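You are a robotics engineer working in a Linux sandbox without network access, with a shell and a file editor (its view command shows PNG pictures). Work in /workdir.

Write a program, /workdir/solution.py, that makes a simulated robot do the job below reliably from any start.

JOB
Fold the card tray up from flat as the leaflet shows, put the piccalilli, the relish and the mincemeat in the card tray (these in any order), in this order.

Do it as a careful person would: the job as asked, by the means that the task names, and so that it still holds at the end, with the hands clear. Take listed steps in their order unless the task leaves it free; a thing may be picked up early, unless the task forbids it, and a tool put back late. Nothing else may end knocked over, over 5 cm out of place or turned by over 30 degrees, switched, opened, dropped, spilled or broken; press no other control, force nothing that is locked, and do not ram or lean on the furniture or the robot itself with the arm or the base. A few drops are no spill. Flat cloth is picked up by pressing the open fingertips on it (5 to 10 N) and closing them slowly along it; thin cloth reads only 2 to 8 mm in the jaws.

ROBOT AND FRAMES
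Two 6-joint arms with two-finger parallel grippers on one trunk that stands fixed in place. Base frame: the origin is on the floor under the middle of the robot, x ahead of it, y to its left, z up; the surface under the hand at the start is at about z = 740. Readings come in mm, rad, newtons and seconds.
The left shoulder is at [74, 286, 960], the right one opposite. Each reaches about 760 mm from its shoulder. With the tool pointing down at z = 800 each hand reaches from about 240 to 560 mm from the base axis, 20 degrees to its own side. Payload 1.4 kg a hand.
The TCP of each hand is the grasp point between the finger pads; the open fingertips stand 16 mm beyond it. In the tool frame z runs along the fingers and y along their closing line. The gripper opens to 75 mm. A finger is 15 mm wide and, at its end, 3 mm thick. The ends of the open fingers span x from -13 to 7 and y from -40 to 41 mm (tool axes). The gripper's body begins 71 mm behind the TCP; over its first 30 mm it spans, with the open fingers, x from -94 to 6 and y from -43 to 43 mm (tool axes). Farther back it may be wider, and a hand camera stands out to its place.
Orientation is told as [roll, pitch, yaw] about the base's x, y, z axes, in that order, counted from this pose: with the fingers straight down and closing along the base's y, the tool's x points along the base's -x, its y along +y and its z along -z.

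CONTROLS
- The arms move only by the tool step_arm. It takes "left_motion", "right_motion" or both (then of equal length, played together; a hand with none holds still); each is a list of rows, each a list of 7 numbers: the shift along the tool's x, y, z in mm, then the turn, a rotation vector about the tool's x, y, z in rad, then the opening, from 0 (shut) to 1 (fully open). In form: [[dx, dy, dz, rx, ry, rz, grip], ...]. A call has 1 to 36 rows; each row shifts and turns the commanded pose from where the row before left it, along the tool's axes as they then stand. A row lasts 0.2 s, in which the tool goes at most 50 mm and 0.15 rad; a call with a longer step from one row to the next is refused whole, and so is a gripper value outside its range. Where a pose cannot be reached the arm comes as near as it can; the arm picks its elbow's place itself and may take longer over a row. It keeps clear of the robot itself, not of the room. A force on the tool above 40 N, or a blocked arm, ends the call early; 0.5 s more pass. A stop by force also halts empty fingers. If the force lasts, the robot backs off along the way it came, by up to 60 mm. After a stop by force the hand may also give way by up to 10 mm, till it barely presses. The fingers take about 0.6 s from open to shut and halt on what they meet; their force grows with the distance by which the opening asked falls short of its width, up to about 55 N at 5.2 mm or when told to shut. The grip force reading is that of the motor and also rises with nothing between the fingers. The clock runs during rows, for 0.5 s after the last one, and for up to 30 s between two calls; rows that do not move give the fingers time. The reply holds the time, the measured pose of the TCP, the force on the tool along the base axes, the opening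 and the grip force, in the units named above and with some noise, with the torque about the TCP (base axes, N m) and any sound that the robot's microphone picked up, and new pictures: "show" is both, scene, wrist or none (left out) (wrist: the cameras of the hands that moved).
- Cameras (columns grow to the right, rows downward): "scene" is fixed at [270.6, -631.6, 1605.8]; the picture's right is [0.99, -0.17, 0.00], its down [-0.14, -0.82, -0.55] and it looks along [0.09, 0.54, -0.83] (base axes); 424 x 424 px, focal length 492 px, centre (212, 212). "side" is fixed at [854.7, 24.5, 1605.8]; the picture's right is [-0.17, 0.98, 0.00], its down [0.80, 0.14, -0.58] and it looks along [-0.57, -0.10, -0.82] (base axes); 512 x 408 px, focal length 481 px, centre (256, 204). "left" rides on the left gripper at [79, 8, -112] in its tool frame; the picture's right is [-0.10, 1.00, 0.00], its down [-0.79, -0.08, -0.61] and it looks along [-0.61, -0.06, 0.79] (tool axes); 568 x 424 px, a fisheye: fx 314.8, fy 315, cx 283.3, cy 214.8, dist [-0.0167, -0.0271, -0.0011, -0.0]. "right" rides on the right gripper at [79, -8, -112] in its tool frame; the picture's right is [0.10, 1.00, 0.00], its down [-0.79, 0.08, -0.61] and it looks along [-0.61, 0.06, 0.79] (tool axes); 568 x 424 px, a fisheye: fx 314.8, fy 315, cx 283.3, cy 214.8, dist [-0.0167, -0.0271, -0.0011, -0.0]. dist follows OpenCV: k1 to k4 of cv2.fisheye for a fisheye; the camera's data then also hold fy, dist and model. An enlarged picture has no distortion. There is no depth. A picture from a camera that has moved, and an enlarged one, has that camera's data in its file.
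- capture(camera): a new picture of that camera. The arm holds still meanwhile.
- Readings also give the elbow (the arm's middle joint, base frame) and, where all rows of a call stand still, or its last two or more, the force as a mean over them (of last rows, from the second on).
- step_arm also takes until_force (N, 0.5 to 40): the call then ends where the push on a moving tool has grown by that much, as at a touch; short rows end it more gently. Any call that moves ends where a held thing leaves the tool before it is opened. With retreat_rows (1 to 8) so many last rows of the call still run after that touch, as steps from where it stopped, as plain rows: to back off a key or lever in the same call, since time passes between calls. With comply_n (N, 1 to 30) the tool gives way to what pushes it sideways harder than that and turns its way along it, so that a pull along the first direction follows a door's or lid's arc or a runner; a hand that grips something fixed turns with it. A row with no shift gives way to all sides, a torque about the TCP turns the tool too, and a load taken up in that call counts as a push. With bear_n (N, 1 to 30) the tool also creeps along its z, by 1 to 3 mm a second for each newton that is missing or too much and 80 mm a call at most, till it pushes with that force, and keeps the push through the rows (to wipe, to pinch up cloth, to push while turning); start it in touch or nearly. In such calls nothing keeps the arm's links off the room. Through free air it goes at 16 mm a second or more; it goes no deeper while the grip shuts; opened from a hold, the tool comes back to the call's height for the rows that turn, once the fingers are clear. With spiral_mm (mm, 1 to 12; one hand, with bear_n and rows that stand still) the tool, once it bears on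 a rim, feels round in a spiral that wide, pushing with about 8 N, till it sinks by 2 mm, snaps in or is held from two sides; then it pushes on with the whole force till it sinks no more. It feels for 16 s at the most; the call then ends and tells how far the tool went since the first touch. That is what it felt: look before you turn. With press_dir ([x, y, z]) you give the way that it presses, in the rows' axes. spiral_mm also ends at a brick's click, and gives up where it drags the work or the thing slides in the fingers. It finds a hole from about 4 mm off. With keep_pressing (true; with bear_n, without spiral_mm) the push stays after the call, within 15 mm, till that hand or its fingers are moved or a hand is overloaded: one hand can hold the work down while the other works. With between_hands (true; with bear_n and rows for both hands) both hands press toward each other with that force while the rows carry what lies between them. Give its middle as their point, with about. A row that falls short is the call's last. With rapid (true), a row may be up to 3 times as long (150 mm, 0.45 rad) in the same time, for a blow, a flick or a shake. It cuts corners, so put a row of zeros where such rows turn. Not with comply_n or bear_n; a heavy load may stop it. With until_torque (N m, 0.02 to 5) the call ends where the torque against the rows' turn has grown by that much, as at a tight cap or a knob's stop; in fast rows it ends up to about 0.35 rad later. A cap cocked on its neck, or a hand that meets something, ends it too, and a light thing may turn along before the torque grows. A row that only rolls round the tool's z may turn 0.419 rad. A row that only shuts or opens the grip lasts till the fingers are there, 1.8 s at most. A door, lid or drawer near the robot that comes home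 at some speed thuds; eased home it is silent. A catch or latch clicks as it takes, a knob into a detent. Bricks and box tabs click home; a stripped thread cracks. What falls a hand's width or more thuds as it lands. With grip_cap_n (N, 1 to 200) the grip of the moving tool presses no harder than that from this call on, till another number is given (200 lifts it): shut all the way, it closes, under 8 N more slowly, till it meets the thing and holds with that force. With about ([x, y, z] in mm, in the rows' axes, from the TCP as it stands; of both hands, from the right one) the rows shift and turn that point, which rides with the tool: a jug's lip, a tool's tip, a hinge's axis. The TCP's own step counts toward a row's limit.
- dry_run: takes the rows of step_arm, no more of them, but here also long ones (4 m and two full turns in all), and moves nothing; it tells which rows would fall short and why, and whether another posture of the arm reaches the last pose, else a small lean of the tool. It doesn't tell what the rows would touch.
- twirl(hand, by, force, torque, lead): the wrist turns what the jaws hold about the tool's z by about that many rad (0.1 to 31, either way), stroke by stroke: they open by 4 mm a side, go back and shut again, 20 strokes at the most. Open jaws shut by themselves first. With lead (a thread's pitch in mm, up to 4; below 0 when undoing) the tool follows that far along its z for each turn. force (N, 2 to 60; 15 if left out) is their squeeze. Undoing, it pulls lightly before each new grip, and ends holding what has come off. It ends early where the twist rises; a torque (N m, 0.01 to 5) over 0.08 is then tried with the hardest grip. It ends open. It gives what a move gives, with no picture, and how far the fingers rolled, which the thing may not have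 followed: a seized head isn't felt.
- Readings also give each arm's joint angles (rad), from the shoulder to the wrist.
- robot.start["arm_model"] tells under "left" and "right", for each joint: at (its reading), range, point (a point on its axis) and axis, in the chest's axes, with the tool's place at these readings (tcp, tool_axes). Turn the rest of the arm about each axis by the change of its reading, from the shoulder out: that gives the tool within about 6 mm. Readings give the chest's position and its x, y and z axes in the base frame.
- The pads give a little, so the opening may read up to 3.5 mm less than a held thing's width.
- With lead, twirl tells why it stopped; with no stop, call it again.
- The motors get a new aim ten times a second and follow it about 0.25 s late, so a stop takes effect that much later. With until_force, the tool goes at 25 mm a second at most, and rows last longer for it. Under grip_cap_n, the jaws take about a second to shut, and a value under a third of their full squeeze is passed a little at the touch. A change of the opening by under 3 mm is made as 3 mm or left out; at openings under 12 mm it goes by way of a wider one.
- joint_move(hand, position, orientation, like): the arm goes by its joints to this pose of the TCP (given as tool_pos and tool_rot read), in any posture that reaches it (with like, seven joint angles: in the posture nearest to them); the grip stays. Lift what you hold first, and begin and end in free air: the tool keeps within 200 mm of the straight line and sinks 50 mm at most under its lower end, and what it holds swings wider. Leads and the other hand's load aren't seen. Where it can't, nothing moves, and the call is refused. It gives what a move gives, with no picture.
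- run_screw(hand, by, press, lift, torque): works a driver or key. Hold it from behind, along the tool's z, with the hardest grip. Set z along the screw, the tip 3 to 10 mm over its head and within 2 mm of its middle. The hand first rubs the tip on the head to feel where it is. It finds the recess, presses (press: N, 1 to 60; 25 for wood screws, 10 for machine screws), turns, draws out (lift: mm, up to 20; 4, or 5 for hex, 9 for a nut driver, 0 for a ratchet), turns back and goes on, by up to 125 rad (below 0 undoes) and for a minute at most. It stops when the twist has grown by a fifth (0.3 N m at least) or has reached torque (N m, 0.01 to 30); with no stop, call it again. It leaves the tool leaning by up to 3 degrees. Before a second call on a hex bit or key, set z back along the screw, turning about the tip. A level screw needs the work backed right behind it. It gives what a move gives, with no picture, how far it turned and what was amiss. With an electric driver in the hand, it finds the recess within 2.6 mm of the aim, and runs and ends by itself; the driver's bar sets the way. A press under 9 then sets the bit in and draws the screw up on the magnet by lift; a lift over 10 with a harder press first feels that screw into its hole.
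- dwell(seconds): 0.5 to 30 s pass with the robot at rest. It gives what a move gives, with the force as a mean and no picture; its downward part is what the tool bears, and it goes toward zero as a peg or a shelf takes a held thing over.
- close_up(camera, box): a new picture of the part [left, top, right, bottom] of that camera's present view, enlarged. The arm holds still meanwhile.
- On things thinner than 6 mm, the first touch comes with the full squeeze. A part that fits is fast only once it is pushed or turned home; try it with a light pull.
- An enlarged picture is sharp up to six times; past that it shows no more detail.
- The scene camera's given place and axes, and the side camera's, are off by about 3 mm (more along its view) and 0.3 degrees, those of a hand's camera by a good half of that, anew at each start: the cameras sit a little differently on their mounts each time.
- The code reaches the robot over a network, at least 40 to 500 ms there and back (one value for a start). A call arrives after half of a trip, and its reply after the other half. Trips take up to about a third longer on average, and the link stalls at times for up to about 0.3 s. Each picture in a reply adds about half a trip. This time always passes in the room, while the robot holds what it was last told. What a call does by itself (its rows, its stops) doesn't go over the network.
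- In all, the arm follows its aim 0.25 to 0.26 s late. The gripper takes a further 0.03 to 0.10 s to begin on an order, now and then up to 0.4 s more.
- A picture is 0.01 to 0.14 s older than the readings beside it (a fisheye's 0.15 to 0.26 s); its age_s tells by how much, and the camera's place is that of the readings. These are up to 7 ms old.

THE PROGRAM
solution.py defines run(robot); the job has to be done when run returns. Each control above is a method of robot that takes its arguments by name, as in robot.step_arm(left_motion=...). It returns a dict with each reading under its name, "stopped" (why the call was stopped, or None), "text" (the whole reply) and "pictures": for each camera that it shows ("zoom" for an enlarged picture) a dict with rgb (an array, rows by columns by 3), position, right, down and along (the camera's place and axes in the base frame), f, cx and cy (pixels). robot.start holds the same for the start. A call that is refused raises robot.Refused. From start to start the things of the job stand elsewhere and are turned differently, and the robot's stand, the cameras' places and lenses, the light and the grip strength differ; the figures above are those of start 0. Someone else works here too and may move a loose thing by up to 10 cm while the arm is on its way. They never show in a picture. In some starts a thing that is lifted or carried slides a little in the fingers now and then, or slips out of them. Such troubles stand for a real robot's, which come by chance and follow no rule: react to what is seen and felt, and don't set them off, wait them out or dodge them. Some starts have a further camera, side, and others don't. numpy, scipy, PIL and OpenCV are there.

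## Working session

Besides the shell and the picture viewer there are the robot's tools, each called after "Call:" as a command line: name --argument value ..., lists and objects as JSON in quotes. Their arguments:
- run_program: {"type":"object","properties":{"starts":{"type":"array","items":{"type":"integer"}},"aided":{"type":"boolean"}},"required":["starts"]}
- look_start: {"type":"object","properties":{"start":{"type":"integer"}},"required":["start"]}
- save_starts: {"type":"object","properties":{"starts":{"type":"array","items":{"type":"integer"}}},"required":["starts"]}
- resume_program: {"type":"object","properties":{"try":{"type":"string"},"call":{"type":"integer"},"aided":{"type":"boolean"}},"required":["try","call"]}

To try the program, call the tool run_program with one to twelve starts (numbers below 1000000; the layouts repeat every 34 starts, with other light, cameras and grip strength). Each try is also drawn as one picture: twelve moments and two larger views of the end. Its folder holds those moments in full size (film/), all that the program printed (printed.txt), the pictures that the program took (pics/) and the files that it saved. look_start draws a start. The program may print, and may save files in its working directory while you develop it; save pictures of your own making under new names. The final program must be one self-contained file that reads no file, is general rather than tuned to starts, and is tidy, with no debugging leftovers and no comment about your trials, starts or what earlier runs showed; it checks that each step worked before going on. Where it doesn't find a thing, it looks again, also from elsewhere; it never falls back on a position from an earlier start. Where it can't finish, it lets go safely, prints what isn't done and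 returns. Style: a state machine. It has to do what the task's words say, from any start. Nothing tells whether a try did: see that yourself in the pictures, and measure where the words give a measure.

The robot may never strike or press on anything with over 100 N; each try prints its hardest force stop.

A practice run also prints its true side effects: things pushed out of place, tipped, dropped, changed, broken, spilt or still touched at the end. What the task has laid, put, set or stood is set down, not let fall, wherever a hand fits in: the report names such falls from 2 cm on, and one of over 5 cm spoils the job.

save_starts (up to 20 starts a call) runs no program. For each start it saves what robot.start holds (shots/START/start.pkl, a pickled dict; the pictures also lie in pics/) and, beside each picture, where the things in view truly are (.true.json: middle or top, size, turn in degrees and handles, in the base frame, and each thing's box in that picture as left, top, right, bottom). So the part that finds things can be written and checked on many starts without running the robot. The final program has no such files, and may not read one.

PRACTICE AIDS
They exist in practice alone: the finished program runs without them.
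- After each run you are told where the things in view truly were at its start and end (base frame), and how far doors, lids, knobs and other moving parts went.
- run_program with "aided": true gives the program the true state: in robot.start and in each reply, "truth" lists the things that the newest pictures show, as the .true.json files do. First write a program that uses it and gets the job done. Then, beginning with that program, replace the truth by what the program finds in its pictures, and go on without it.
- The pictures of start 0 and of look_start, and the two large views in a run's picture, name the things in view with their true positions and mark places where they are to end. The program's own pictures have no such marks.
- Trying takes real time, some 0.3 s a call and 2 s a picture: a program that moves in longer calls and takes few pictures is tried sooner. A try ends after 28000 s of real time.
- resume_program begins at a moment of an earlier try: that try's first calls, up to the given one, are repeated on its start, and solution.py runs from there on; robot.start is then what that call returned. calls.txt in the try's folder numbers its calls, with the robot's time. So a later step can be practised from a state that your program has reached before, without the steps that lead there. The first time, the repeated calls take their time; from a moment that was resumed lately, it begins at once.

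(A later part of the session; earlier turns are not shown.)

Call:
run_program --starts '[18,19,22,23,24,25,27,28,31,32]' --aided true

```text
start 18: the program ran to its end; ended at 1123 s after 444 calls; force stops 0; side effects: none; picture: runs/098_start18/film.png
truly, at the start (base frame, mm): card tray middle [497.0, 160.0, 741.0], turned -93.0 degrees; piccalilli middle [455.0, 423.0, 775.0], turned 26.0 degrees; card tray inside top [501.0, 160.0, 743.0], turned -93.0 degrees; relish middle [353.0, -164.0, 775.0], turned -63.0 degrees; mincemeat middle [487.0, -117.0, 775.0], turned -77.0 degrees; card tray front wall middle [417.0, 164.0, 741.0], turned to -0.0 degrees (shut 90.0, open 0.0); card tray left front ear middle [425.0, 298.0, 741.0], turned to -0.0 degrees (shut 90.0, open 0.0); card tray left outer wall middle [504.0, 297.0, 741.0], turned to 0.0 degrees (shut 90.0, open 0.0); card tray left wall top middle [505.0, 325.0, 741.0], turned to -0.0 degrees (shut 90.0, open 0.0); card tray right front ear middle [412.0, 29.0, 741.0], turned to 0.0 degrees (shut 90.0, open 0.0); card tray left inner wall middle [507.0, 351.0, 741.0], turned to -0.0 degrees (shut 90.0, open 0.0); card tray right outer wall middle [491.0, 23.0, 741.0], turned to 0.0 degrees (shut 90.0, open 0.0); card tray back wall middle [578.0, 156.0, 741.0], turned to -0.0 degrees (shut 90.0, open 0.0); card tray left back ear middle [583.0, 290.0, 741.0], turned to 0.0 degrees (shut 90.0, open 0.0); card tray right wall top middle [489.0, -5.0, 741.0], turned to -0.0 degrees (shut 90.0, open 0.0); card tray right inner wall middle [488.0, -32.0, 741.0], turned to -0.0 degrees (shut 90.0, open 0.0)
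truly, at the end (base frame, mm): card tray middle [380.0, -16.0, 741.0], turned -100.0 degrees; piccalilli middle [390.0, 46.0, 778.0], turned -28.0 degrees; card tray inside top [383.0, -17.0, 743.0], turned -100.0 degrees; relish middle [379.0, -17.0, 778.0], turned -28.0 degrees; mincemeat middle [369.0, -76.0, 778.0], turned -101.0 degrees; card tray right wall top middle [361.0, -125.0, 790.0], turned to 86.9 degrees (shut 90.0, open 0.0); card tray left wall top middle [398.0, 93.0, 789.0], turned to 89.1 degrees (shut 90.0, open 0.0); card tray right outer wall middle [360.0, -128.0, 766.0], turned to 89.4 degrees (shut 90.0, open 0.0); card tray right inner wall middle [362.0, -121.0, 766.0], turned to 92.2 degrees (shut 90.0, open 0.0); card tray right back ear middle [393.0, -130.0, 764.0], turned to 89.5 degrees (shut 90.0, open 0.0); card tray right front ear middle [329.0, -119.0, 764.0], turned to 89.5 degrees (shut 90.0, open 0.0); card tray left outer wall middle [399.0, 96.0, 766.0], turned to 89.4 degrees (shut 90.0, open 0.0); card tray left back ear middle [430.0, 87.0, 764.0], turned to 89.5 degrees (shut 90.0, open 0.0); card tray left inner wall middle [397.0, 89.0, 766.0], turned to 90.1 degrees (shut 90.0, open 0.0); card tray back wall middle [435.0, -26.0, 766.0], turned to 89.4 degrees (shut 90.0, open 0.0); card tray front wall middle [324.0, -7.0, 766.0], turned to 89.4 degrees (shut 90.0, open 0.0)
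truly, parts that move: card tray front wall turns from 90 (shut) to 0 (open) degrees: -0 at the start, -0 to 142.2 on the way, 89.4 at the end; card tray left front ear turns from 90 (shut) to 0 (open) degrees: -0 at the start, -17.3 to 163.8 on the way, 89.5 at the end; card tray left outer wall turns from 90 (shut) to 0 (open) degrees: 0 at the start, -0.8 to 90.6 on the way, 89.4 at the end; card tray left wall top turns from 90 (shut) to 0 (open) degrees: -0 at the start, -0.5 to 90.6 on the way, 89.1 at the end; card tray right front ear turns from 90 (shut) to 0 (open) degrees: 0 at the start, -17.3 to 164.6 on the way, 89.5 at the end; card tray left inner wall turns from 90 (shut) to 0 (open) degrees: -0 at the start, -0 to 125.9 on the way, 90.1 at the end; card tray right outer wall turns from 90 (shut) to 0 (open) degrees: 0 at the start, -0.4 to 90.7 on the way, 89.4 at the end; card tray back wall turns from 90 (shut) to 0 (open) degrees: -0 at the start, -0 to 141.3 on the way, 89.4 at the end

start 19: the program ran to its end; ended at 292 s after 143 calls; force stops 0; side effects: none; picture: runs/098_start19/film.png
truly, at the start (base frame, mm): card tray middle [361.0, 47.0, 741.0], turned -97.0 degrees; piccalilli middle [249.0, 272.0, 775.0], turned -60.0 degrees; card tray inside top [365.0, 47.0, 743.0], turned -97.0 degrees; relish middle [277.0, -186.0, 775.0], turned 92.0 degrees; mincemeat middle [601.0, -155.0, 775.0], turned 21.0 degrees; card tray left front ear middle [299.0, 191.0, 741.0], turned to -0.0 degrees (shut 90.0, open 0.0); card tray front wall middle [281.0, 58.0, 741.0], turned to -0.0 degrees (shut 90.0, open 0.0); card tray left outer wall middle [378.0, 184.0, 741.0], turned to 0.0 degrees (shut 90.0, open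 0.0); card tray left wall top middle [382.0, 211.0, 741.0], turned to -0.0 degrees (shut 90.0, open 0.0); card tray left inner wall middle [385.0, 238.0, 741.0], turned to -0.0 degrees (shut 90.0, open 0.0); card tray right wall top middle [339.0, -116.0, 741.0], turned to -0.0 degrees (shut 90.0, open 0.0); card tray right inner wall middle [336.0, -143.0, 741.0], turned to -0.0 degrees (shut 90.0, open 0.0); card tray right outer wall middle [343.0, -89.0, 741.0], turned to 0.0 degrees (shut 90.0, open 0.0); card tray left back ear middle [457.0, 171.0, 741.0], turned to 0.0 degrees (shut 90.0, open 0.0); card tray right front ear middle [265.0, -76.0, 741.0], turned to 0.0 degrees (shut 90.0, open 0.0); card tray back wall middle [441.0, 37.0, 741.0], turned to -0.0 degrees (shut 90.0, open 0.0)
truly, at the end (base frame, mm): card tray middle [361.0, 47.0, 741.0], turned -97.0 degrees; piccalilli middle [256.0, 357.0, 775.0], turned -60.0 degrees; card tray inside top [365.0, 47.0, 743.0], turned -97.0 degrees; relish middle [204.0, -250.0, 775.0], turned 89.0 degrees; mincemeat middle [601.0, -155.0, 775.0], turned 21.0 degrees; card tray right wall top middle [339.0, -116.0, 741.0], turned to -0.0 degrees (shut 90.0, open 0.0); card tray left wall top middle [382.0, 211.0, 741.0], turned to -0.0 degrees (shut 90.0, open 0.0); card tray left outer wall middle [378.0, 184.0, 741.0], turned to 0.0 degrees (shut 90.0, open 0.0); card tray right outer wall middle [343.0, -89.0, 741.0], turned to 0.0 degrees (shut 90.0, open 0.0); card tray right inner wall middle [336.0, -143.0, 741.0], turned to -0.0 degrees (shut 90.0, open 0.0); card tray left inner wall middle [385.0, 238.0, 741.0], turned to -0.0 degrees (shut 90.0, open 0.0); card tray right front ear middle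 [265.0, -76.0, 741.0], turned to 0.0 degrees (shut 90.0, open 0.0); card tray left front ear middle [299.0, 191.0, 741.0], turned to -0.0 degrees (shut 90.0, open 0.0); card tray left back ear middle [457.0, 171.0, 741.0], turned to 0.0 degrees (shut 90.0, open 0.0); card tray right back ear middle [422.0, -96.0, 741.0], turned to -0.0 degrees (shut 90.0, open 0.0); card tray front wall middle [281.0, 58.0, 741.0], turned to -0.0 degrees (shut 90.0, open 0.0)
truly, parts that move: card tray left front ear turns from 90 (shut) to 0 (open) degrees: -0 at the start, -0 to -0 on the way, -0 at the end; card tray front wall turns from 90 (shut) to 0 (open) degrees: -0 at the start, -0 to -0 on the way, -0 at the end; card tray left outer wall turns from 90 (shut) to 0 (open) degrees: 0 at the start, 0 to 0 on the way, 0 at the end; card tray left wall top turns from 90 (shut) to 0 (open) degrees: -0 at the start, -0 to -0 on the way, -0 at the end; card tray left inner wall turns from 90 (shut) to 0 (open) degrees: -0 at the start, -0 to -0 on the way, -0 at the end; card tray right wall top turns from 90 (shut) to 0 (open) degrees: -0 at the start, -0 to -0 on the way, -0 at the end; card tray right inner wall turns from 90 (shut) to 0 (open) degrees: -0 at the start, -0 to -0 on the way, -0 at the end; card tray right outer wall turns from 90 (shut) to 0 (open) degrees: 0 at the start, 0 to 0 on the way, 0 at the end

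start 22: the program ran to its end; ended at 1177 s after 456 calls; force stops 0; side effects: none; picture: runs/098_start22/film.png
truly, at the start (base frame, mm): card tray middle [498.0, -112.0, 741.0], turned -121.0 degrees; piccalilli middle [431.0, 278.0, 775.0], turned 84.0 degrees; card tray inside top [501.0, -114.0, 743.0], turned -121.0 degrees; relish middle [559.0, -408.0, 775.0], turned 121.0 degrees; mincemeat middle [401.0, -348.0, 775.0], turned -54.0 degrees; card tray front wall middle [429.0, -70.0, 741.0], turned to -0.0 degrees (shut 90.0, open 0.0); card tray left front ear middle [500.0, 44.0, 741.0], turned to -0.0 degrees (shut 90.0, open 0.0); card tray right front ear middle [360.0, -186.0, 741.0], turned to 0.0 degrees (shut 90.0, open 0.0); card tray left outer wall middle [569.0, 5.0, 741.0], turned to 0.0 degrees (shut 90.0, open 0.0); card tray right outer wall middle [426.0, -229.0, 741.0], turned to 0.0 degrees (shut 90.0, open 0.0); card tray left wall top middle [584.0, 29.0, 741.0], turned to -0.0 degrees (shut 90.0, open 0.0); card tray right wall top middle [412.0, -253.0, 741.0], turned to -0.0 degrees (shut 90.0, open 0.0); card tray left inner wall middle [598.0, 52.0, 741.0], turned to -0.0 degrees (shut 90.0, open 0.0); card tray right inner wall middle [398.0, -276.0, 741.0], turned to -0.0 degrees (shut 90.0, open 0.0); card tray back wall middle [567.0, -154.0, 741.0], turned to -0.0 degrees (shut 90.0, open 0.0); card tray left back ear middle [636.0, -38.0, 741.0], turned to 0.0 degrees (shut 90.0, open 0.0)
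truly, at the end (base frame, mm): card tray middle [391.0, -15.0, 741.0], turned -103.0 degrees; piccalilli middle [405.0, 45.0, 778.0], turned 28.0 degrees; card tray inside top [395.0, -16.0, 743.0], turned -103.0 degrees; relish middle [392.0, -13.0, 778.0], turned 94.0 degrees; mincemeat middle [379.0, -74.0, 778.0], turned -22.0 degrees; card tray right wall top middle [367.0, -122.0, 790.0], turned to 87.1 degrees (shut 90.0, open 0.0); card tray left wall top middle [416.0, 93.0, 790.0], turned to 87.0 degrees (shut 90.0, open 0.0); card tray right outer wall middle [366.0, -125.0, 766.0], turned to 89.4 degrees (shut 90.0, open 0.0); card tray right back ear middle [398.0, -129.0, 764.0], turned to 89.5 degrees (shut 90.0, open 0.0); card tray right inner wall middle [368.0, -118.0, 766.0], turned to 92.1 degrees (shut 90.0, open 0.0); card tray right front ear middle [335.0, -115.0, 764.0], turned to 89.5 degrees (shut 90.0, open 0.0); card tray left outer wall middle [417.0, 96.0, 766.0], turned to 89.4 degrees (shut 90.0, open 0.0); card tray left inner wall middle [415.0, 89.0, 766.0], turned to 92.2 degrees (shut 90.0, open 0.0); card tray left front ear middle [384.0, 100.0, 764.0], turned to 89.5 degrees (shut 90.0, open 0.0); card tray left back ear middle [447.0, 85.0, 764.0], turned to 89.5 degrees (shut 90.0, open 0.0); card tray back wall middle [447.0, -27.0, 766.0], turned to 89.4 degrees (shut 90.0, open 0.0)
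truly, parts that move: card tray front wall turns from 90 (shut) to 0 (open) degrees: -0 at the start, -0 to 138.5 on the way, 89.4 at the end; card tray left front ear turns from 90 (shut) to 0 (open) degrees: -0 at the start, -8.3 to 164.1 on the way, 89.5 at the end; card tray right front ear turns from 90 (shut) to 0 (open) degrees: 0 at the start, -8.3 to 163.3 on the way, 89.5 at the end; card tray left outer wall turns from 90 (shut) to 0 (open) degrees: 0 at the start, -0.6 to 90.7 on the way, 89.4 at the end; card tray right outer wall turns from 90 (shut) to 0 (open) degrees: 0 at the start, -0.3 to 90.7 on the way, 89.4 at the end; card tray left wall top turns from 90 (shut) to 0 (open) degrees: -0 at the start, -1.1 to 88.6 on the way, 87 at the end; card tray right wall top turns from 90 (shut) to 0 (open) degrees: -0 at the start, -0 to 88.6 on the way, 87.1 at the end; card tray left inner wall turns from 90 (shut) to 0 (open) degrees: -0 at the start, -0 to 127.7 on the way, 92.2 at the end

start 23: the program ran to its end; ended at 1086 s after 477 calls; force stops 1, the hardest at 50 N; side effects: none; picture: runs/098_start23/film.png
truly, at the start (base frame, mm): card tray middle [403.0, 84.0, 741.0], turned -111.0 degrees; piccalilli middle [288.0, 485.0, 775.0], turned 60.0 degrees; card tray inside top [406.0, 83.0, 743.0], turned -111.0 degrees; relish middle [315.0, -172.0, 775.0], turned 88.0 degrees; mincemeat middle [311.0, -270.0, 775.0], turned 81.0 degrees; card tray left front ear middle [377.0, 238.0, 741.0], turned to -0.0 degrees (shut 90.0, open 0.0); card tray front wall middle [327.0, 114.0, 741.0], turned to -0.0 degrees (shut 90.0, open 0.0); card tray left outer wall middle [452.0, 212.0, 741.0], turned to 0.0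 degrees (shut 90.0, open 0.0); card tray left wall top middle [462.0, 238.0, 741.0], turned to -0.0 degrees (shut 90.0, open 0.0); card tray right front ear middle [280.0, -12.0, 741.0], turned to 0.0 degrees (shut 90.0, open 0.0); card tray left inner wall middle [472.0, 263.0, 741.0], turned to -0.0 degrees (shut 90.0, open 0.0); card tray right inner wall middle [333.0, -94.0, 741.0], turned to -0.0 degrees (shut 90.0, open 0.0); card tray right wall top middle [343.0, -69.0, 741.0], turned to -0.0 degrees (shut 90.0, open 0.0); card tray right outer wall middle [353.0, -44.0, 741.0], turned to 0.0 degrees (shut 90.0, open 0.0); card tray left back ear middle [525.0, 181.0, 741.0], turned to 0.0 degrees (shut 90.0, open 0.0); card tray back wall middle [478.0, 55.0, 741.0], turned to -0.0 degrees (shut 90.0, open 0.0)
truly, at the end (base frame, mm): card tray middle [379.0, -15.0, 741.0], turned -100.0 degrees; piccalilli middle [391.0, 48.0, 778.0], turned 5.0 degrees; card tray inside top [383.0, -15.0, 743.0], turned -100.0 degrees; relish middle [368.0, -75.0, 778.0], turned 125.0 degrees; mincemeat middle [379.0, -16.0, 778.0], turned 137.0 degrees; card tray right wall top middle [361.0, -123.0, 790.0], turned to 86.8 degrees (shut 90.0, open 0.0); card tray left wall top middle [398.0, 94.0, 790.0], turned to 87.8 degrees (shut 90.0, open 0.0); card tray right outer wall middle [360.0, -127.0, 766.0], turned to 89.4 degrees (shut 90.0, open 0.0); card tray right inner wall middle [361.0, -120.0, 766.0], turned to 92.4 degrees (shut 90.0, open 0.0); card tray right front ear middle [329.0, -118.0, 764.0], turned to 89.5 degrees (shut 90.0, open 0.0); card tray right back ear middle [392.0, -129.0, 764.0], turned to 89.5 degrees (shut 90.0, open 0.0); card tray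 left outer wall middle [398.0, 97.0, 766.0], turned to 89.4 degrees (shut 90.0, open 0.0); card tray left back ear middle [430.0, 88.0, 764.0], turned to 89.5 degrees (shut 90.0, open 0.0); card tray left inner wall middle [397.0, 90.0, 766.0], turned to 91.4 degrees (shut 90.0, open 0.0); card tray left front ear middle [366.0, 99.0, 764.0], turned to 89.5 degrees (shut 90.0, open 0.0); leaflet middle [640.0, 152.0, 873.0], turned -91.0 degrees
truly, parts that move: card tray left front ear turns from 90 (shut) to 0 (open) degrees: -0 at the start, -12.4 to 163.7 on the way, 89.5 at the end; card tray front wall turns from 90 (shut) to 0 (open) degrees: -0 at the start, -0 to 140.5 on the way, 89.4 at the end; card tray left outer wall turns from 90 (shut) to 0 (open) degrees: 0 at the start, -0.3 to 90.8 on the way, 89.4 at the end; card tray left wall top turns from 90 (shut) to 0 (open) degrees: -0 at the start, -0.6 to 89.3 on the way, 87.8 at the end; card tray right front ear turns from 90 (shut) to 0 (open) degrees: 0 at the start, -12.4 to 164.1 on the way, 89.5 at the end; card tray left inner wall turns from 90 (shut) to 0 (open) degrees: -0 at the start, -0 to 124.4 on the way, 91.4 at the end; card tray right inner wall turns from 90 (shut) to 0 (open) degrees: -0 at the start, -0 to 134.9 on the way, 92.4 at the end; card tray right wall top turns from 90 (shut) to 0 (open) degrees: -0 at the start, -1.8 to 88.3 on the way, 86.8 at the end

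start 24: the program ran to its end; ended at 983 s after 479 calls; force stops 0; side effects: none; picture: runs/098_start24/film.png
truly, at the start (base frame, mm): card tray middle [491.0, -94.0, 741.0], turned -84.0 degrees; piccalilli middle [312.0, 157.0, 775.0], turned -109.0 degrees; card tray inside top [495.0, -94.0, 743.0], turned -84.0 degrees; relish middle [342.0, -372.0, 775.0], turned 16.0 degrees; mincemeat middle [574.0, -359.0, 775.0], turned -147.0 degrees; card tray right front ear middle [427.0, -236.0, 741.0], turned to 0.0 degrees (shut 90.0, open 0.0); card tray right inner wall middle [512.0, -285.0, 741.0], turned to -0.0 degrees (shut 90.0, open 0.0); card tray right wall top middle [509.0, -258.0, 741.0], turned to -0.0 degrees (shut 90.0, open 0.0); card tray left front ear middle [398.0, 31.0, 741.0], turned to -0.0 degrees (shut 90.0, open 0.0); card tray right outer wall middle [506.0, -231.0, 741.0], turned to 0.0 degrees (shut 90.0, open 0.0); card tray front wall middle [411.0, -103.0, 741.0], turned to -0.0 degrees (shut 90.0, open 0.0); card tray left wall top middle [473.0, 70.0, 741.0], turned to -0.0 degrees (shut 90.0, open 0.0); card tray left outer wall middle [476.0, 43.0, 741.0], turned to 0.0 degrees (shut 90.0, open 0.0); card tray left inner wall middle [470.0, 96.0, 741.0], turned to -0.0 degrees (shut 90.0, open 0.0); card tray right back ear middle [584.0, -219.0, 741.0], turned to -0.0 degrees (shut 90.0, open 0.0); card tray left back ear middle [555.0, 48.0, 741.0], turned to 0.0 degrees (shut 90.0, open 0.0)
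truly, at the end (base frame, mm): card tray middle [403.0, -18.0, 741.0], turned -101.0 degrees; piccalilli middle [359.0, 415.0, 775.0], turned -109.0 degrees; card tray inside top [407.0, -18.0, 743.0], turned -101.0 degrees; relish middle [338.0, -423.0, 775.0], turned 16.0 degrees; mincemeat middle [546.0, -393.0, 775.0], turned 167.0 degrees; card tray left wall top middle [424.0, 91.0, 790.0], turned to 87.6 degrees (shut 90.0, open 0.0); card tray right wall top middle [383.0, -126.0, 790.0], turned to 87.8 degrees (shut 90.0, open 0.0); card tray left outer wall middle [424.0, 94.0, 766.0], turned to 89.4 degrees (shut 90.0, open 0.0); card tray right outer wall middle [382.0, -129.0, 766.0], turned to 89.4 degrees (shut 90.0, open 0.0); card tray left inner wall middle [423.0, 87.0, 766.0], turned to 91.6 degrees (shut 90.0, open 0.0); card tray right inner wall middle [383.0, -122.0, 766.0], turned to 91.3 degrees (shut 90.0, open 0.0); card tray right front ear middle [351.0, -120.0, 765.0], turned to 89.5 degrees (shut 90.0, open 0.0); card tray left front ear middle [392.0, 97.0, 765.0], turned to 89.5 degrees (shut 90.0, open 0.0); card tray left back ear middle [455.0, 85.0, 765.0], turned to 89.5 degrees (shut 90.0, open 0.0); card tray right back ear middle [414.0, -132.0, 765.0], turned to 89.5 degrees (shut 90.0, open 0.0); card tray front wall middle [347.0, -7.0, 766.0], turned to 89.4 degrees (shut 90.0, open 0.0)
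truly, parts that move: card tray right front ear turns from 90 (shut) to 0 (open) degrees: 0 at the start, -13.5 to 163.2 on the way, 89.5 at the end; card tray right inner wall turns from 90 (shut) to 0 (open) degrees: -0 at the start, -0 to 133.1 on the way, 91.3 at the end; card tray right wall top turns from 90 (shut) to 0 (open) degrees: -0 at the start, -1.4 to 89.3 on the way, 87.8 at the end; card tray left front ear turns from 90 (shut) to 0 (open) degrees: -0 at the start, -13.5 to 163.8 on the way, 89.5 at the end; card tray right outer wall turns from 90 (shut) to 0 (open) degrees: 0 at the start, -0.1 to 90.7 on the way, 89.4 at the end; card tray front wall turns from 90 (shut) to 0 (open) degrees: -0 at the start, -0 to 141 on the way, 89.4 at the end; card tray left wall top turns from 90 (shut) to 0 (open) degrees: -0 at the start, -0 to 89.1 on the way, 87.6 at the end; card tray left outer wall turns from 90 (shut) to 0 (open) degrees: 0 at the start, -0.4 to 90.7 on the way, 89.4 at the end

start 25: the program ran to its end; ended at 1134 s after 468 calls; force stops 0; side effects: none; picture: runs/098_start25/film.png
truly, at the start (base frame, mm): card tray middle [398.0, -71.0, 741.0], turned -113.0 degrees; piccalilli middle [462.0, 370.0, 775.0], turned -71.0 degrees; card tray inside top [402.0, -72.0, 743.0], turned -113.0 degrees; relish middle [427.0, -290.0, 775.0], turned -172.0 degrees; mincemeat middle [513.0, -359.0, 775.0], turned 6.0 degrees; card tray left front ear middle [379.0, 84.0, 741.0], turned to -0.0 degrees (shut 90.0, open 0.0); card tray right outer wall middle [344.0, -197.0, 741.0], turned to 0.0 degrees (shut 90.0, open 0.0); card tray right wall top middle [333.0, -222.0, 741.0], turned to -0.0 degrees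 (shut 90.0, open 0.0); card tray right inner wall middle [322.0, -247.0, 741.0], turned to -0.0 degrees (shut 90.0, open 0.0); card tray right front ear middle [272.0, -163.0, 741.0], turned to 0.0 degrees (shut 90.0, open 0.0); card tray right back ear middle [418.0, -226.0, 741.0], turned to -0.0 degrees (shut 90.0, open 0.0); card tray front wall middle [324.0, -39.0, 741.0], turned to -0.0 degrees (shut 90.0, open 0.0); card tray left outer wall middle [453.0, 55.0, 741.0], turned to 0.0 degrees (shut 90.0, open 0.0); card tray left wall top middle [464.0, 81.0, 741.0], turned to -0.0 degrees (shut 90.0, open 0.0); card tray left inner wall middle [474.0, 105.0, 741.0], turned to -0.0 degrees (shut 90.0, open 0.0); card tray back wall middle [472.0, -103.0, 741.0], turned to -0.0 degrees (shut 90.0, open 0.0)
truly, at the end (base frame, mm): card tray middle [371.0, 65.0, 741.0], turned -100.0 degrees; piccalilli middle [382.0, 126.0, 778.0], turned -126.0 degrees; card tray inside top [375.0, 65.0, 743.0], turned -100.0 degrees; relish middle [371.0, 68.0, 778.0], turned -127.0 degrees; mincemeat middle [358.0, 10.0, 778.0], turned 27.0 degrees; card tray left wall top middle [391.0, 174.0, 790.0], turned to 87.5 degrees (shut 90.0, open 0.0); card tray left back ear middle [422.0, 168.0, 764.0], turned to 89.5 degrees (shut 90.0, open 0.0); card tray left outer wall middle [391.0, 177.0, 766.0], turned to 89.4 degrees (shut 90.0, open 0.0); card tray left inner wall middle [390.0, 170.0, 766.0], turned to 91.7 degrees (shut 90.0, open 0.0); card tray left front ear middle [359.0, 180.0, 764.0], turned to 89.5 degrees (shut 90.0, open 0.0); card tray back wall middle [426.0, 55.0, 766.0], turned to 89.4 degrees (shut 90.0, open 0.0); card tray right wall top middle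 [351.0, -43.0, 790.0], turned to 86.7 degrees (shut 90.0, open 0.0); card tray front wall middle [315.0, 76.0, 766.0], turned to 89.4 degrees (shut 90.0, open 0.0); card tray right outer wall middle [350.0, -46.0, 766.0], turned to 89.4 degrees (shut 90.0, open 0.0); card tray right back ear middle [382.0, -49.0, 764.0], turned to 89.5 degrees (shut 90.0, open 0.0); card tray right inner wall middle [351.0, -39.0, 766.0], turned to 92.4 degrees (shut 90.0, open 0.0)
truly, parts that move: card tray left front ear turns from 90 (shut) to 0 (open) degrees: -0 at the start, -15 to 162.4 on the way, 89.5 at the end; card tray right outer wall turns from 90 (shut) to 0 (open) degrees: 0 at the start, -0.4 to 90.7 on the way, 89.4 at the end; card tray right wall top turns from 90 (shut) to 0 (open) degrees: -0 at the start, -0 to 88.3 on the way, 86.7 at the end; card tray right inner wall turns from 90 (shut) to 0 (open) degrees: -0 at the start, -0.1 to 129.7 on the way, 92.4 at the end; card tray right front ear turns from 90 (shut) to 0 (open) degrees: 0 at the start, -15 to 164.7 on the way, 89.5 at the end; card tray right back ear turns from 90 (shut) to 0 (open) degrees: -0 at the start, -8.6 to 148.5 on the way, 89.5 at the end; card tray front wall turns from 90 (shut) to 0 (open) degrees: -0 at the start, -0 to 141.7 on the way, 89.4 at the end; card tray left outer wall turns from 90 (shut) to 0 (open) degrees: 0 at the start, -0.2 to 90.9 on the way, 89.4 at the end

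start 27: the program ran to its end; ended at 887 s after 401 calls; force stops 0; side effects: none; picture: runs/098_start27/film.png
truly, at the start (base frame, mm): card tray middle [378.0, -46.0, 741.0], turned -101.0 degrees; piccalilli middle [507.0, 216.0, 775.0], turned -105.0 degrees; card tray inside top [382.0, -47.0, 743.0], turned -101.0 degrees; relish middle [385.0, -366.0, 775.0], turned 39.0 degrees; mincemeat middle [526.0, -313.0, 775.0], turned 67.0 degrees; card tray right inner wall middle [343.0, -235.0, 741.0], turned to -0.0 degrees (shut 90.0, open 0.0); card tray right wall top middle [348.0, -208.0, 741.0], turned to -0.0 degrees (shut 90.0, open 0.0); card tray right outer wall middle [353.0, -182.0, 741.0], turned to 0.0 degrees (shut 90.0, open 0.0); card tray right front ear middle [275.0, -164.0, 741.0], turned to 0.0 degrees (shut 90.0, open 0.0); card tray right back ear middle [431.0, -193.0, 741.0], turned to -0.0 degrees (shut 90.0, open 0.0); card tray front wall middle [299.0, -31.0, 741.0], turned to -0.0 degrees (shut 90.0, open 0.0); card tray back wall middle [458.0, -62.0, 741.0], turned to -0.0 degrees (shut 90.0, open 0.0); card tray left inner wall middle [414.0, 142.0, 741.0], turned to -0.0 degrees (shut 90.0, open 0.0); card tray left wall top middle [409.0, 115.0, 741.0], turned to -0.0 degrees (shut 90.0, open 0.0); card tray left front ear middle [326.0, 100.0, 741.0], turned to -0.0 degrees (shut 90.0, open 0.0); card tray left outer wall middle [404.0, 89.0, 741.0], turned to 0.0 degrees (shut 90.0, open 0.0)
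truly, at the end (base frame, mm): card tray middle [383.0, -52.0, 741.0], turned -101.0 degrees; piccalilli middle [395.0, 9.0, 778.0], turned -115.0 degrees; relish middle [383.0, -54.0, 778.0], turned 73.0 degrees; mincemeat middle [372.0, -110.0, 778.0], turned 102.0 degrees; card tray right wall top middle [363.0, -160.0, 790.0], turned to 86.9 degrees (shut 90.0, open 0.0); card tray left wall top middle [403.0, 56.0, 790.0], turned to 86.9 degrees (shut 90.0, open 0.0); card tray right outer wall middle [362.0, -163.0, 766.0], turned to 89.4 degrees (shut 90.0, open 0.0); card tray right inner wall middle [363.0, -156.0, 766.0], turned to 92.3 degrees (shut 90.0, open 0.0); card tray right front ear middle [331.0, -154.0, 764.0], turned to 89.5 degrees (shut 90.0, open 0.0); card tray left outer wall middle [404.0, 60.0, 766.0], turned to 89.4 degrees (shut 90.0, open 0.0); card tray left inner wall middle [403.0, 53.0, 766.0], turned to 92.3 degrees (shut 90.0, open 0.0); card tray left back ear middle [435.0, 50.0, 764.0], turned to 89.5 degrees (shut 90.0, open 0.0); card tray left front ear middle [372.0, 62.0, 764.0], turned to 89.5 degrees (shut 90.0, open 0.0); card tray front wall middle [327.0, -41.0, 766.0], turned to 89.4 degrees (shut 90.0, open 0.0); card tray back wall middle [439.0, -62.0, 766.0], turned to 89.4 degrees (shut 90.0, open 0.0); leaflet middle [681.0, -63.0, 873.0], turned -91.0 degrees
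truly, parts that move: card tray right inner wall turns from 90 (shut) to 0 (open) degrees: -0 at the start, -0 to 131.4 on the way, 92.3 at the end; card tray right wall top turns from 90 (shut) to 0 (open) degrees: -0 at the start, -1.4 to 88.3 on the way, 86.9 at the end; card tray right outer wall turns from 90 (shut) to 0 (open) degrees: 0 at the start, -0.1 to 90.7 on the way, 89.4 at the end; card tray right front ear turns from 90 (shut) to 0 (open) degrees: 0 at the start, -13.8 to 163.7 on the way, 89.5 at the end; card tray right back ear turns from 90 (shut) to 0 (open) degrees: -0 at the start, -12.1 to 144.5 on the way, 89.5 at the end; card tray front wall turns from 90 (shut) to 0 (open) degrees: -0 at the start, -0 to 141.2 on the way, 89.4 at the end; card tray back wall turns from 90 (shut) to 0 (open) degrees: -0 at the start, -0 to 140.3 on the way, 89.4 at the end; card tray left inner wall turns from 90 (shut) to 0 (open) degrees: -0 at the start, -0 to 123.2 on the way, 92.3 at the end

start 28: the program ran to its end; ended at 989 s after 464 calls; force stops 0; side effects: none; picture: runs/098_start28/film.png
truly, at the start (base frame, mm): card tray middle [466.0, 85.0, 741.0], turned 86.0 degrees; piccalilli middle [349.0, 247.0, 775.0], turned 170.0 degrees; card tray inside top [462.0, 85.0, 743.0], turned 86.0 degrees; relish middle [541.0, -318.0, 775.0], turned 116.0 degrees; mincemeat middle [608.0, -169.0, 775.0], turned 3.0 degrees; card tray right back ear middle [397.0, 225.0, 741.0], turned to -0.0 degrees (shut 90.0, open 0.0); card tray back wall middle [386.0, 91.0, 741.0], turned to -0.0 degrees (shut 90.0, open 0.0); card tray right outer wall middle [477.0, 222.0, 741.0], turned to 0.0 degrees (shut 90.0, open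 0.0); card tray right wall top middle [479.0, 249.0, 741.0], turned to -0.0 degrees (shut 90.0, open 0.0); card tray right inner wall middle [481.0, 276.0, 741.0], turned to -0.0 degrees (shut 90.0, open 0.0); card tray right front ear middle [555.0, 213.0, 741.0], turned to 0.0 degrees (shut 90.0, open 0.0); card tray front wall middle [547.0, 79.0, 741.0], turned to -0.0 degrees (shut 90.0, open 0.0); card tray left back ear middle [378.0, -44.0, 741.0], turned to 0.0 degrees (shut 90.0, open 0.0); card tray left outer wall middle [456.0, -52.0, 741.0], turned to 0.0 degrees (shut 90.0, open 0.0); card tray left wall top middle [454.0, -80.0, 741.0], turned to -0.0 degrees (shut 90.0, open 0.0); card tray left front ear middle [536.0, -55.0, 741.0], turned to -0.0 degrees (shut 90.0, open 0.0)
truly, at the end (base frame, mm): card tray middle [392.0, -13.0, 741.0], turned 78.0 degrees; piccalilli middle [406.0, 48.0, 778.0], turned 113.0 degrees; card tray inside top [388.0, -12.0, 743.0], turned 78.0 degrees; relish middle [379.0, -73.0, 778.0], turned 104.0 degrees; mincemeat middle [393.0, -14.0, 778.0], turned 52.0 degrees; card tray left wall top middle [368.0, -121.0, 790.0], turned to 86.9 degrees (shut 90.0, open 0.0); card tray right wall top middle [415.0, 94.0, 790.0], turned to 88.4 degrees (shut 90.0, open 0.0); card tray left outer wall middle [368.0, -124.0, 766.0], turned to 89.4 degrees (shut 90.0, open 0.0); card tray left front ear middle [400.0, -128.0, 764.0], turned to 89.5 degrees (shut 90.0, open 0.0); card tray left inner wall middle [369.0, -117.0, 766.0], turned to 92.3 degrees (shut 90.0, open 0.0); card tray right outer wall middle [416.0, 98.0, 766.0], turned to 89.4 degrees (shut 90.0, open 0.0); card tray left back ear middle [337.0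, -114.0, 764.0], turned to 89.5 degrees (shut 90.0, open 0.0); card tray right inner wall middle [415.0, 91.0, 766.0], turned to 90.8 degrees (shut 90.0, open 0.0); card tray right back ear middle [384.0, 101.0, 764.0], turned to 89.5 degrees (shut 90.0, open 0.0); card tray right front ear middle [447.0, 87.0, 764.0], turned to 89.5 degrees (shut 90.0, open 0.0); card tray front wall middle [447.0, -25.0, 766.0], turned to 89.4 degrees (shut 90.0, open 0.0)
truly, parts that move: card tray right back ear turns from 90 (shut) to 0 (open) degrees: -0 at the start, -13.3 to 163.4 on the way, 89.5 at the end; card tray back wall turns from 90 (shut) to 0 (open) degrees: -0 at the start, -0 to 140.9 on the way, 89.4 at the end; card tray right outer wall turns from 90 (shut) to 0 (open) degrees: 0 at the start, -0.5 to 90.7 on the way, 89.4 at the end; card tray right wall top turns from 90 (shut) to 0 (open) degrees: -0 at the start, -1.4 to 89.9 on the way, 88.4 at the end; card tray right inner wall turns from 90 (shut) to 0 (open) degrees: -0 at the start, -0 to 123.3 on the way, 90.8 at the end; card tray right front ear turns from 90 (shut) to 0 (open) degrees: 0 at the start, -7.3 to 142.3 on the way, 89.5 at the end; card tray front wall turns from 90 (shut) to 0 (open) degrees: -0 at the start, -0 to 138 on the way, 89.4 at the end; card tray left back ear turns from 90 (shut) to 0 (open) degrees: 0 at the start, -13.3 to 163.9 on the way, 89.5 at the end

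start 31: the program ran to its end; ended at 1324 s after 570 calls; force stops 0; side effects: none; picture: runs/098_start31/film.png
truly, at the start (base frame, mm): card tray middle [319.0, 95.0, 741.0], turned 64.0 degrees; piccalilli middle [496.0, 385.0, 775.0], turned 46.0 degrees; card tray inside top [316.0, 97.0, 743.0], turned 64.0 degrees; relish middle [467.0, -141.0, 775.0], turned 130.0 degrees; mincemeat middle [476.0, 13.0, 775.0], turned 5.0 degrees; card tray left wall top middle [247.0, -53.0, 741.0], turned to -0.0 degrees (shut 90.0, open 0.0); card tray left inner wall middle [236.0, -77.0, 741.0], turned to -0.0 degrees (shut 90.0, open 0.0); card tray left outer wall middle [259.0, -28.0, 741.0], turned to 0.0 degrees (shut 90.0, open 0.0); card tray left front ear middle [332.0, -60.0, 741.0], turned to -0.0 degrees (shut 90.0, open 0.0); card tray back wall middle [246.0, 130.0, 741.0], turned to -0.0 degrees (shut 90.0, open 0.0); card tray right back ear middle [306.0, 251.0, 741.0], turned to -0.0 degrees (shut 90.0, open 0.0); card tray left back ear middle [189.0, 9.0, 741.0], turned to 0.0 degrees (shut 90.0, open 0.0); card tray right outer wall middle [379.0, 219.0, 741.0], turned to 0.0 degrees (shut 90.0, open 0.0); card tray right wall top middle [391.0, 244.0, 741.0], turned to -0.0 degrees (shut 90.0, open 0.0); card tray right inner wall middle [402.0, 268.0, 741.0], turned to -0.0 degrees (shut 90.0, open 0.0); card tray front wall middle [392.0, 60.0, 741.0], turned to -0.0 degrees (shut 90.0, open 0.0)
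truly, at the end (base frame, mm): card tray middle [395.0, -13.0, 741.0], turned 80.0 degrees; piccalilli middle [406.0, 48.0, 778.0], turned -10.0 degrees; card tray inside top [391.0, -12.0, 743.0], turned 80.0 degrees; relish middle [386.0, -72.0, 778.0], turned 174.0 degrees; mincemeat middle [396.0, -10.0, 778.0], turned -142.0 degrees; card tray left wall top middle [376.0, -121.0, 790.0], turned to 88.4 degrees (shut 90.0, open 0.0); card tray right wall top middle [414.0, 96.0, 790.0], turned to 87.8 degrees (shut 90.0, open 0.0); card tray left outer wall middle [375.0, -124.0, 766.0], turned to 89.4 degrees (shut 90.0, open 0.0); card tray left inner wall middle [376.0, -117.0, 766.0], turned to 90.8 degrees (shut 90.0, open 0.0); card tray left front ear middle [407.0, -127.0, 764.0], turned to 89.5 degrees (shut 90.0, open 0.0); card tray left back ear middle [344.0, -115.0, 764.0], turned to 89.5 degrees (shut 90.0, open 0.0); card tray right outer wall middle [415.0, 99.0, 766.0], turned to 89.4 degrees (shut 90.0, open 0.0); card tray right front ear middle [446.0, 90.0, 764.0], turned to 89.5 degrees (shut 90.0, open 0.0); card tray right inner wall middle [414.0, 92.0, 766.0], turned to 91.4 degrees (shut 90.0, open 0.0); card tray right back ear middle [383.0, 102.0, 764.0], turned to 89.5 degrees (shut 90.0, open 0.0); leaflet middle [704.0, 94.0, 873.0], turned -99.0 degrees
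truly, parts that move: card tray left wall top turns from 90 (shut) to 0 (open) degrees: -0 at the start, -0.4 to 89.9 on the way, 88.4 at the end; card tray left inner wall turns from 90 (shut) to 0 (open) degrees: -0 at the start, -0 to 131.6 on the way, 90.8 at the end; card tray left outer wall turns from 90 (shut) to 0 (open) degrees: 0 at the start, -0.4 to 90.7 on the way, 89.4 at the end; card tray left front ear turns from 90 (shut) to 0 (open) degrees: -0 at the start, -12.2 to 142.6 on the way, 89.5 at the end; card tray back wall turns from 90 (shut) to 0 (open) degrees: -0 at the start, -0 to 138.9 on the way, 89.4 at the end; card tray right back ear turns from 90 (shut) to 0 (open) degrees: -0 at the start, -9 to 162.8 on the way, 89.5 at the end; card tray left back ear turns from 90 (shut) to 0 (open) degrees: 0 at the start, -9 to 163.4 on the way, 89.5 at the end; card tray right outer wall turns from 90 (shut) to 0 (open) degrees: 0 at the start, -0.4 to 90.8 on the way, 89.4 at the end

start 32: the program ran to its end; ended at 1049 s after 446 calls; force stops 0; side effects: none; picture: runs/098_start32/film.png
truly, at the start (base frame, mm): card tray middle [471.0, -13.0, 741.0], turned 87.0 degrees; piccalilli middle [434.0, 292.0, 775.0], turned -58.0 degrees; card tray inside top [467.0, -13.0, 743.0], turned 87.0 degrees; relish middle [545.0, -265.0, 775.0], turned 161.0 degrees; mincemeat middle [580.0, -426.0, 775.0], turned 22.0 degrees; card tray left back ear middle [384.0, -143.0, 741.0], turned to 0.0 degrees (shut 90.0, open 0.0); card tray left inner wall middle [460.0, -205.0, 741.0], turned to -0.0 degrees (shut 90.0, open 0.0); card tray left wall top middle [462.0, -178.0, 741.0], turned to -0.0 degrees (shut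 90.0, open 0.0); card tray left outer wall middle [463.0, -151.0, 741.0], turned to 0.0 degrees (shut 90.0, open 0.0); card tray back wall middle [390.0, -9.0, 741.0], turned to -0.0 degrees (shut 90.0, open 0.0); card tray left front ear middle [542.0, -152.0, 741.0], turned to -0.0 degrees (shut 90.0, open 0.0); card tray front wall middle [551.0, -18.0, 741.0], turned to -0.0 degrees (shut 90.0, open 0.0); card tray right inner wall middle [482.0, 178.0, 741.0], turned to -0.0 degrees (shut 90.0, open 0.0); card tray right back ear middle [399.0, 125.0, 741.0], turned to -0.0 degrees (shut 90.0, open 0.0); card tray right outer wall middle [479.0, 124.0, 741.0], turned to 0.0 degrees (shut 90.0, open 0.0); card tray right wall top middle [480.0, 151.0, 741.0], turned to -0.0 degrees (shut 90.0, open 0.0)
truly, at the end (base frame, mm): card tray middle [391.0, -14.0, 741.0], turned 81.0 degrees; piccalilli middle [401.0, 46.0, 778.0], turned -112.0 degrees; card tray inside top [387.0, -14.0, 743.0], turned 81.0 degrees; relish middle [380.0, -87.0, 778.0], turned -179.0 degrees; mincemeat middle [390.0, -18.0, 778.0], turned 55.0 degrees; card tray left wall top middle [374.0, -123.0, 790.0], turned to 88.1 degrees (shut 90.0, open 0.0); card tray right wall top middle [409.0, 94.0, 790.0], turned to 87.2 degrees (shut 90.0, open 0.0); card tray left outer wall middle [373.0, -127.0, 766.0], turned to 89.4 degrees (shut 90.0, open 0.0); card tray left inner wall middle [375.0, -120.0, 766.0], turned to 91.0 degrees (shut 90.0, open 0.0); card tray left back ear middle [342.0, -118.0, 764.0], turned to 89.5 degrees (shut 90.0, open 0.0); card tray left front ear middle [406.0, -128.0, 764.0], turned to 89.5 degrees (shut 90.0, open 0.0); card tray right outer wall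 middle [409.0, 98.0, 766.0], turned to 89.4 degrees (shut 90.0, open 0.0); card tray right front ear middle [441.0, 89.0, 764.0], turned to 89.5 degrees (shut 90.0, open 0.0); card tray right inner wall middle [408.0, 91.0, 766.0], turned to 91.9 degrees (shut 90.0, open 0.0); card tray right back ear middle [377.0, 99.0, 764.0], turned to 89.5 degrees (shut 90.0, open 0.0); card tray back wall middle [335.0, -5.0, 766.0], turned to 89.4 degrees (shut 90.0, open 0.0)
truly, parts that move: card tray left back ear turns from 90 (shut) to 0 (open) degrees: 0 at the start, -12.2 to 164.2 on the way, 89.5 at the end; card tray left inner wall turns from 90 (shut) to 0 (open) degrees: -0 at the start, -0 to 132.9 on the way, 91 at the end; card tray left wall top turns from 90 (shut) to 0 (open) degrees: -0 at the start, -0.7 to 89.7 on the way, 88.1 at the end; card tray left outer wall turns from 90 (shut) to 0 (open) degrees: 0 at the start, -0.1 to 90.7 on the way, 89.4 at the end; card tray back wall turns from 90 (shut) to 0 (open) degrees: -0 at the start, -0 to 140.4 on the way, 89.4 at the end; card tray left front ear turns from 90 (shut) to 0 (open) degrees: -0 at the start, -4.8 to 147.9 on the way, 89.5 at the end; card tray front wall turns from 90 (shut) to 0 (open) degrees: -0 at the start, -0 to 136.8 on the way, 89.4 at the end; card tray right inner wall turns from 90 (shut) to 0 (open) degrees: -0 at the start, -0 to 123.2 on the way, 91.9 at the end
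```

```bash
cd /workdir; python3 tmp/sum.py 098
```

```text
== start18 survey park2 park0 park1 drag drag tune flaps raise- pw-(1/85) raise+ pw+(84/84) ears(W83/85 E79/91/82/88) lift+ roll+(89/86/93)~~** pe+(89/89/90) lift- roll-(89/82/97)** pe-(89/87/92) load0 load1 load2 finish <Done: > <end #444 t1123 clicks 0>
== start19 survey @17 park2 <park: the hand did not get the jar by its body> recover seek park1 @67 park2 {#69 right hand out of reach, approached as far as the arm can: row 9 (row } <park: a move fell short> recover seek @105 park2 {#107 right hand out of reach, approached as far as the arm can: row 9 (row} <park: a move fell short> recover seek @143 park2 <Not done: the tray is not folded and locked; 3 of the jars are not in > <end #143 t290 clicks 0>
== start22 survey park2 park0 drag drag tune pry+ drag cr+ pry- cr- raise- pw-(1/82) raise+ pw+(84/82) ears(W83/83 E81/90/82/90) lift+ roll+(89/83/96)~~** pe+(89/87/92) lift- roll-(90/80/99)** pe-(89/87/92) load0 load2 load1 finish <Done: > <end #456 t1177 clicks 0>
== start23 survey park0 park1 drag tune pry+ drag cr+ pry- cr- raise- pw-(1/84) raise+ pw+(84/83) ears(W83/84 E79/91/82/90) lift+ roll+(89/82/97)~~** pe+(89/88/91) lift- roll-(90/80/100)** pe-(89/87/92) load0 load1 @413 load2 {#417 row 6 (left hand): the force on the tool passed its limit at 50 N (th} <load: stopped in row 6 (left hand): the force on the tool passed its l> recover seek load2 finish <Done: > <end #477 t1086 clicks 0>
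== start24 survey park2 park0 park1 drag tune flaps raise- pw-(1/84) raise+ pw+(84/83) ears(W83/84 E81/91/82/90) lift+ roll+(90/74/105)~~ pe+(89/88/92)** lift- roll-(90/81/98)** pe-(89/88/91) load2 seek load1 seek load1 seek load1 seek @479 load1 <Not done: 3 of the jars are not in the tray> <end #479 t983 clicks 0>
== start25 survey park0 park2 drag tune flaps raise- pw-(1/84) raise+ pw+(82/84) ears(W83/84 E80/91/84/88) lift+ roll+(89/82/97)~** pe+(89/88/92) lift- roll-(90/80/99)** pe-(89/87/92) load1 @372 load0 <load: the tray has been moved> recover seek load2 load1 finish <Done: > <end #468 t1134 clicks 0>
== start27 survey park1 park2 tune flaps raise- pw-(1/84) raise+ pw+(84/83) ears(W82/84 E81/92/81/89) lift+ roll+(89/85/94)~** pe+(89/87/92) lift- roll-(90/80/99)** pe-(89/87/92) load0 load2 load1 finish <Done: > <end #401 t887 clicks 0>
== start28 survey park0 park2 drag tune flaps raise- pw-(1/84) raise+ pw+(82/83) ears(W82/84 E80/91/80/90) lift+ roll+(90/73/106)~ pe+(89/88/91)** lift- roll-(90/81/98)~** pe-(89/87/92) load1 load2 @400 load0 <load: the hand did not get the jar by its body> recover seek load2 finish <Done: > <end #464 t989 clicks 0>
== start31 survey park0 park1 drag drag tune flaps raise- pw-(1/83) raise+ pw+(84/82) ears(W83/83 E80/90/81/90) lift+ roll+(89/85/94)~** pe+(89/88/91) lift- roll-(90/80/99)** pe-(89/88/91) load1 seek load1 seek @420 load0~ <load: stopped in row 11 (right hand): the held thing left the tool; th> recover seek load1 load0 @507 load2 <load: the hand did not get the jar by its body> recover seek load2 finish <Done: > <end #570 t1323 clicks 0>
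== start32 survey park1 seek park1 park0 drag tune flaps raise- pw-(1/84) raise+ pw+(81/83) ears(W82/84 E81/91/84/87) lift+ roll+(89/84/96)~** pe+(89/87/92) lift- roll-(90/81/98)** pe-(89/88/91) load1 load0 load2 finish <Done: > <end #446 t1049 clicks 0>
```

```bash
cd /workdir; f(){ sed -n "/$2/,\$p" runs/098_start$1/log.txt | sed 's/ W .*| err/ err/; s/ tilt 0//' | cut -c1-170; }; echo == 19; f 19 survey; echo == 24; head -3 runs/098_start24/log.txt; f 24 "press_end -1"
```

```text
== 19
@0 t0 survey
   blank 362,51,-7.3 W 0  home (356, -80, -8) jars [[604,-152],[250,277],[279,-184]] true 249,272,0 277,-186,0 601,-155,0
@17 t23 park 2
park: the hand did not get the jar by its body
@21 t69 recover
   true 361,47,-7.0 err [ 0.1  4.1 -0.3] {} 0.97
@32 t87 seek_jars
   jars [[605,-151],[249,276],[204,-247]] true 249,272,0 204,-250,0 601,-155,0
   true 361,47,-7.0 err [ 0.1  3.9 -0.3] {10: -8, 11: 11, 13: -16, 14: 16} 0.97
@57 t130 park 1
@67 t157 park 2
   #69 step_arm  right hand out of reach, approached as far as the arm can: row 9 (row 9: the arm would meet the robot's body; 
park: a move fell short
@69 t162 recover
   true 361,47,-7.0 err [ 0.   4.1 -0.3] {10: -14, 11: 15, 13: -24, 14: 24} 0.97
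@80 t180 seek_jars
   jars [[605,-151],[257,362],[204,-248]] true 256,357,0 204,-250,0 601,-155,0
   true 361,47,-7.0 err [-0.4  4.1 -0.3] {10: -24, 11: 25, 13: -27, 14: 27} 0.97
@105 t222 park 2
   #107 step_arm  right hand out of reach, approached as far as the arm can: row 9 (row 9: the arm would meet the robot's body; 
park: a move fell short
@107 t230 recover
   true 361,47,-7.0 err [-0.2  3.8 -0.3] {10: -21, 11: 21, 13: -29, 14: 29} 0.97
@118 t248 seek_jars
   jars [[605,-151],[257,362],[204,-249]] true 256,357,0 204,-250,0 601,-155,0
   true 361,47,-7.0 err [-0.   4.1 -0.3] {10: -24, 11: 25, 13: -29, 14: 30} 0.97
@143 t290 park 2
Not done: the tray is not folded and locked; 3 of the jars are not in the tray
end #143 t290 clicks 0
== 24
@0 t0 survey
   blank 483,-90,6.5 W 0  home (392, -10, -11) jars [[302,161],[335,-369],[566,-355]] true 312,157,0 342,-372,0 574,-359,0
@17 t18 park 2
@354 t814 press_end -1
   true 403,-18,-11.0 err [-8.8  4.9  0.5] {} 0.93
@367 t837 load 2
   hover [ 540. -390.] (-1, 45, 0) saw [ 585.6 -379.7]
@370 t844 seek_jars
   jars [[331,-419],[539,-389],[347,421]] true 359,415,0 338,-423,0 546,-393,0
   true 403,-18,-11.0 err [-9.5  5.   0.6] {} 0.93
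@395 t873 load 1
   hover [ 538.6 -388.9] (-1, 45, 0) saw [ 588.  -379.8]
@398 t879 seek_jars
   jars [[331,-420],[539,-389],[347,421]] true 359,415,0 338,-423,0 546,-393,0
   true 403,-18,-11.0 err [-9.4  5.   0.5] {} 0.93
@423 t909 load 1
   hover [ 538.9 -389. ] (-1, 45, 0) saw [ 580.8 -380.3]
@426 t916 seek_jars
   jars [[331,-419],[539,-389],[347,421]] true 359,415,0 338,-423,0 546,-393,0
   true 403,-18,-11.0 err [-9.4  5.   0.6] {} 0.93
@451 t946 load 1
   hover [ 538.8 -388.9] (-1, 45, 0) saw [ 583.1 -380.9]
@454 t953 seek_jars
   jars [[331,-419],[539,-389],[347,421]] true 359,415,0 338,-423,0 546,-393,0
   true 403,-18,-11.0 err [-9.5  4.8  0.5] {} 0.93
@479 t983 load 1
Not done: 3 of the jars are not in the tray
end #479 t983 clicks 0
```

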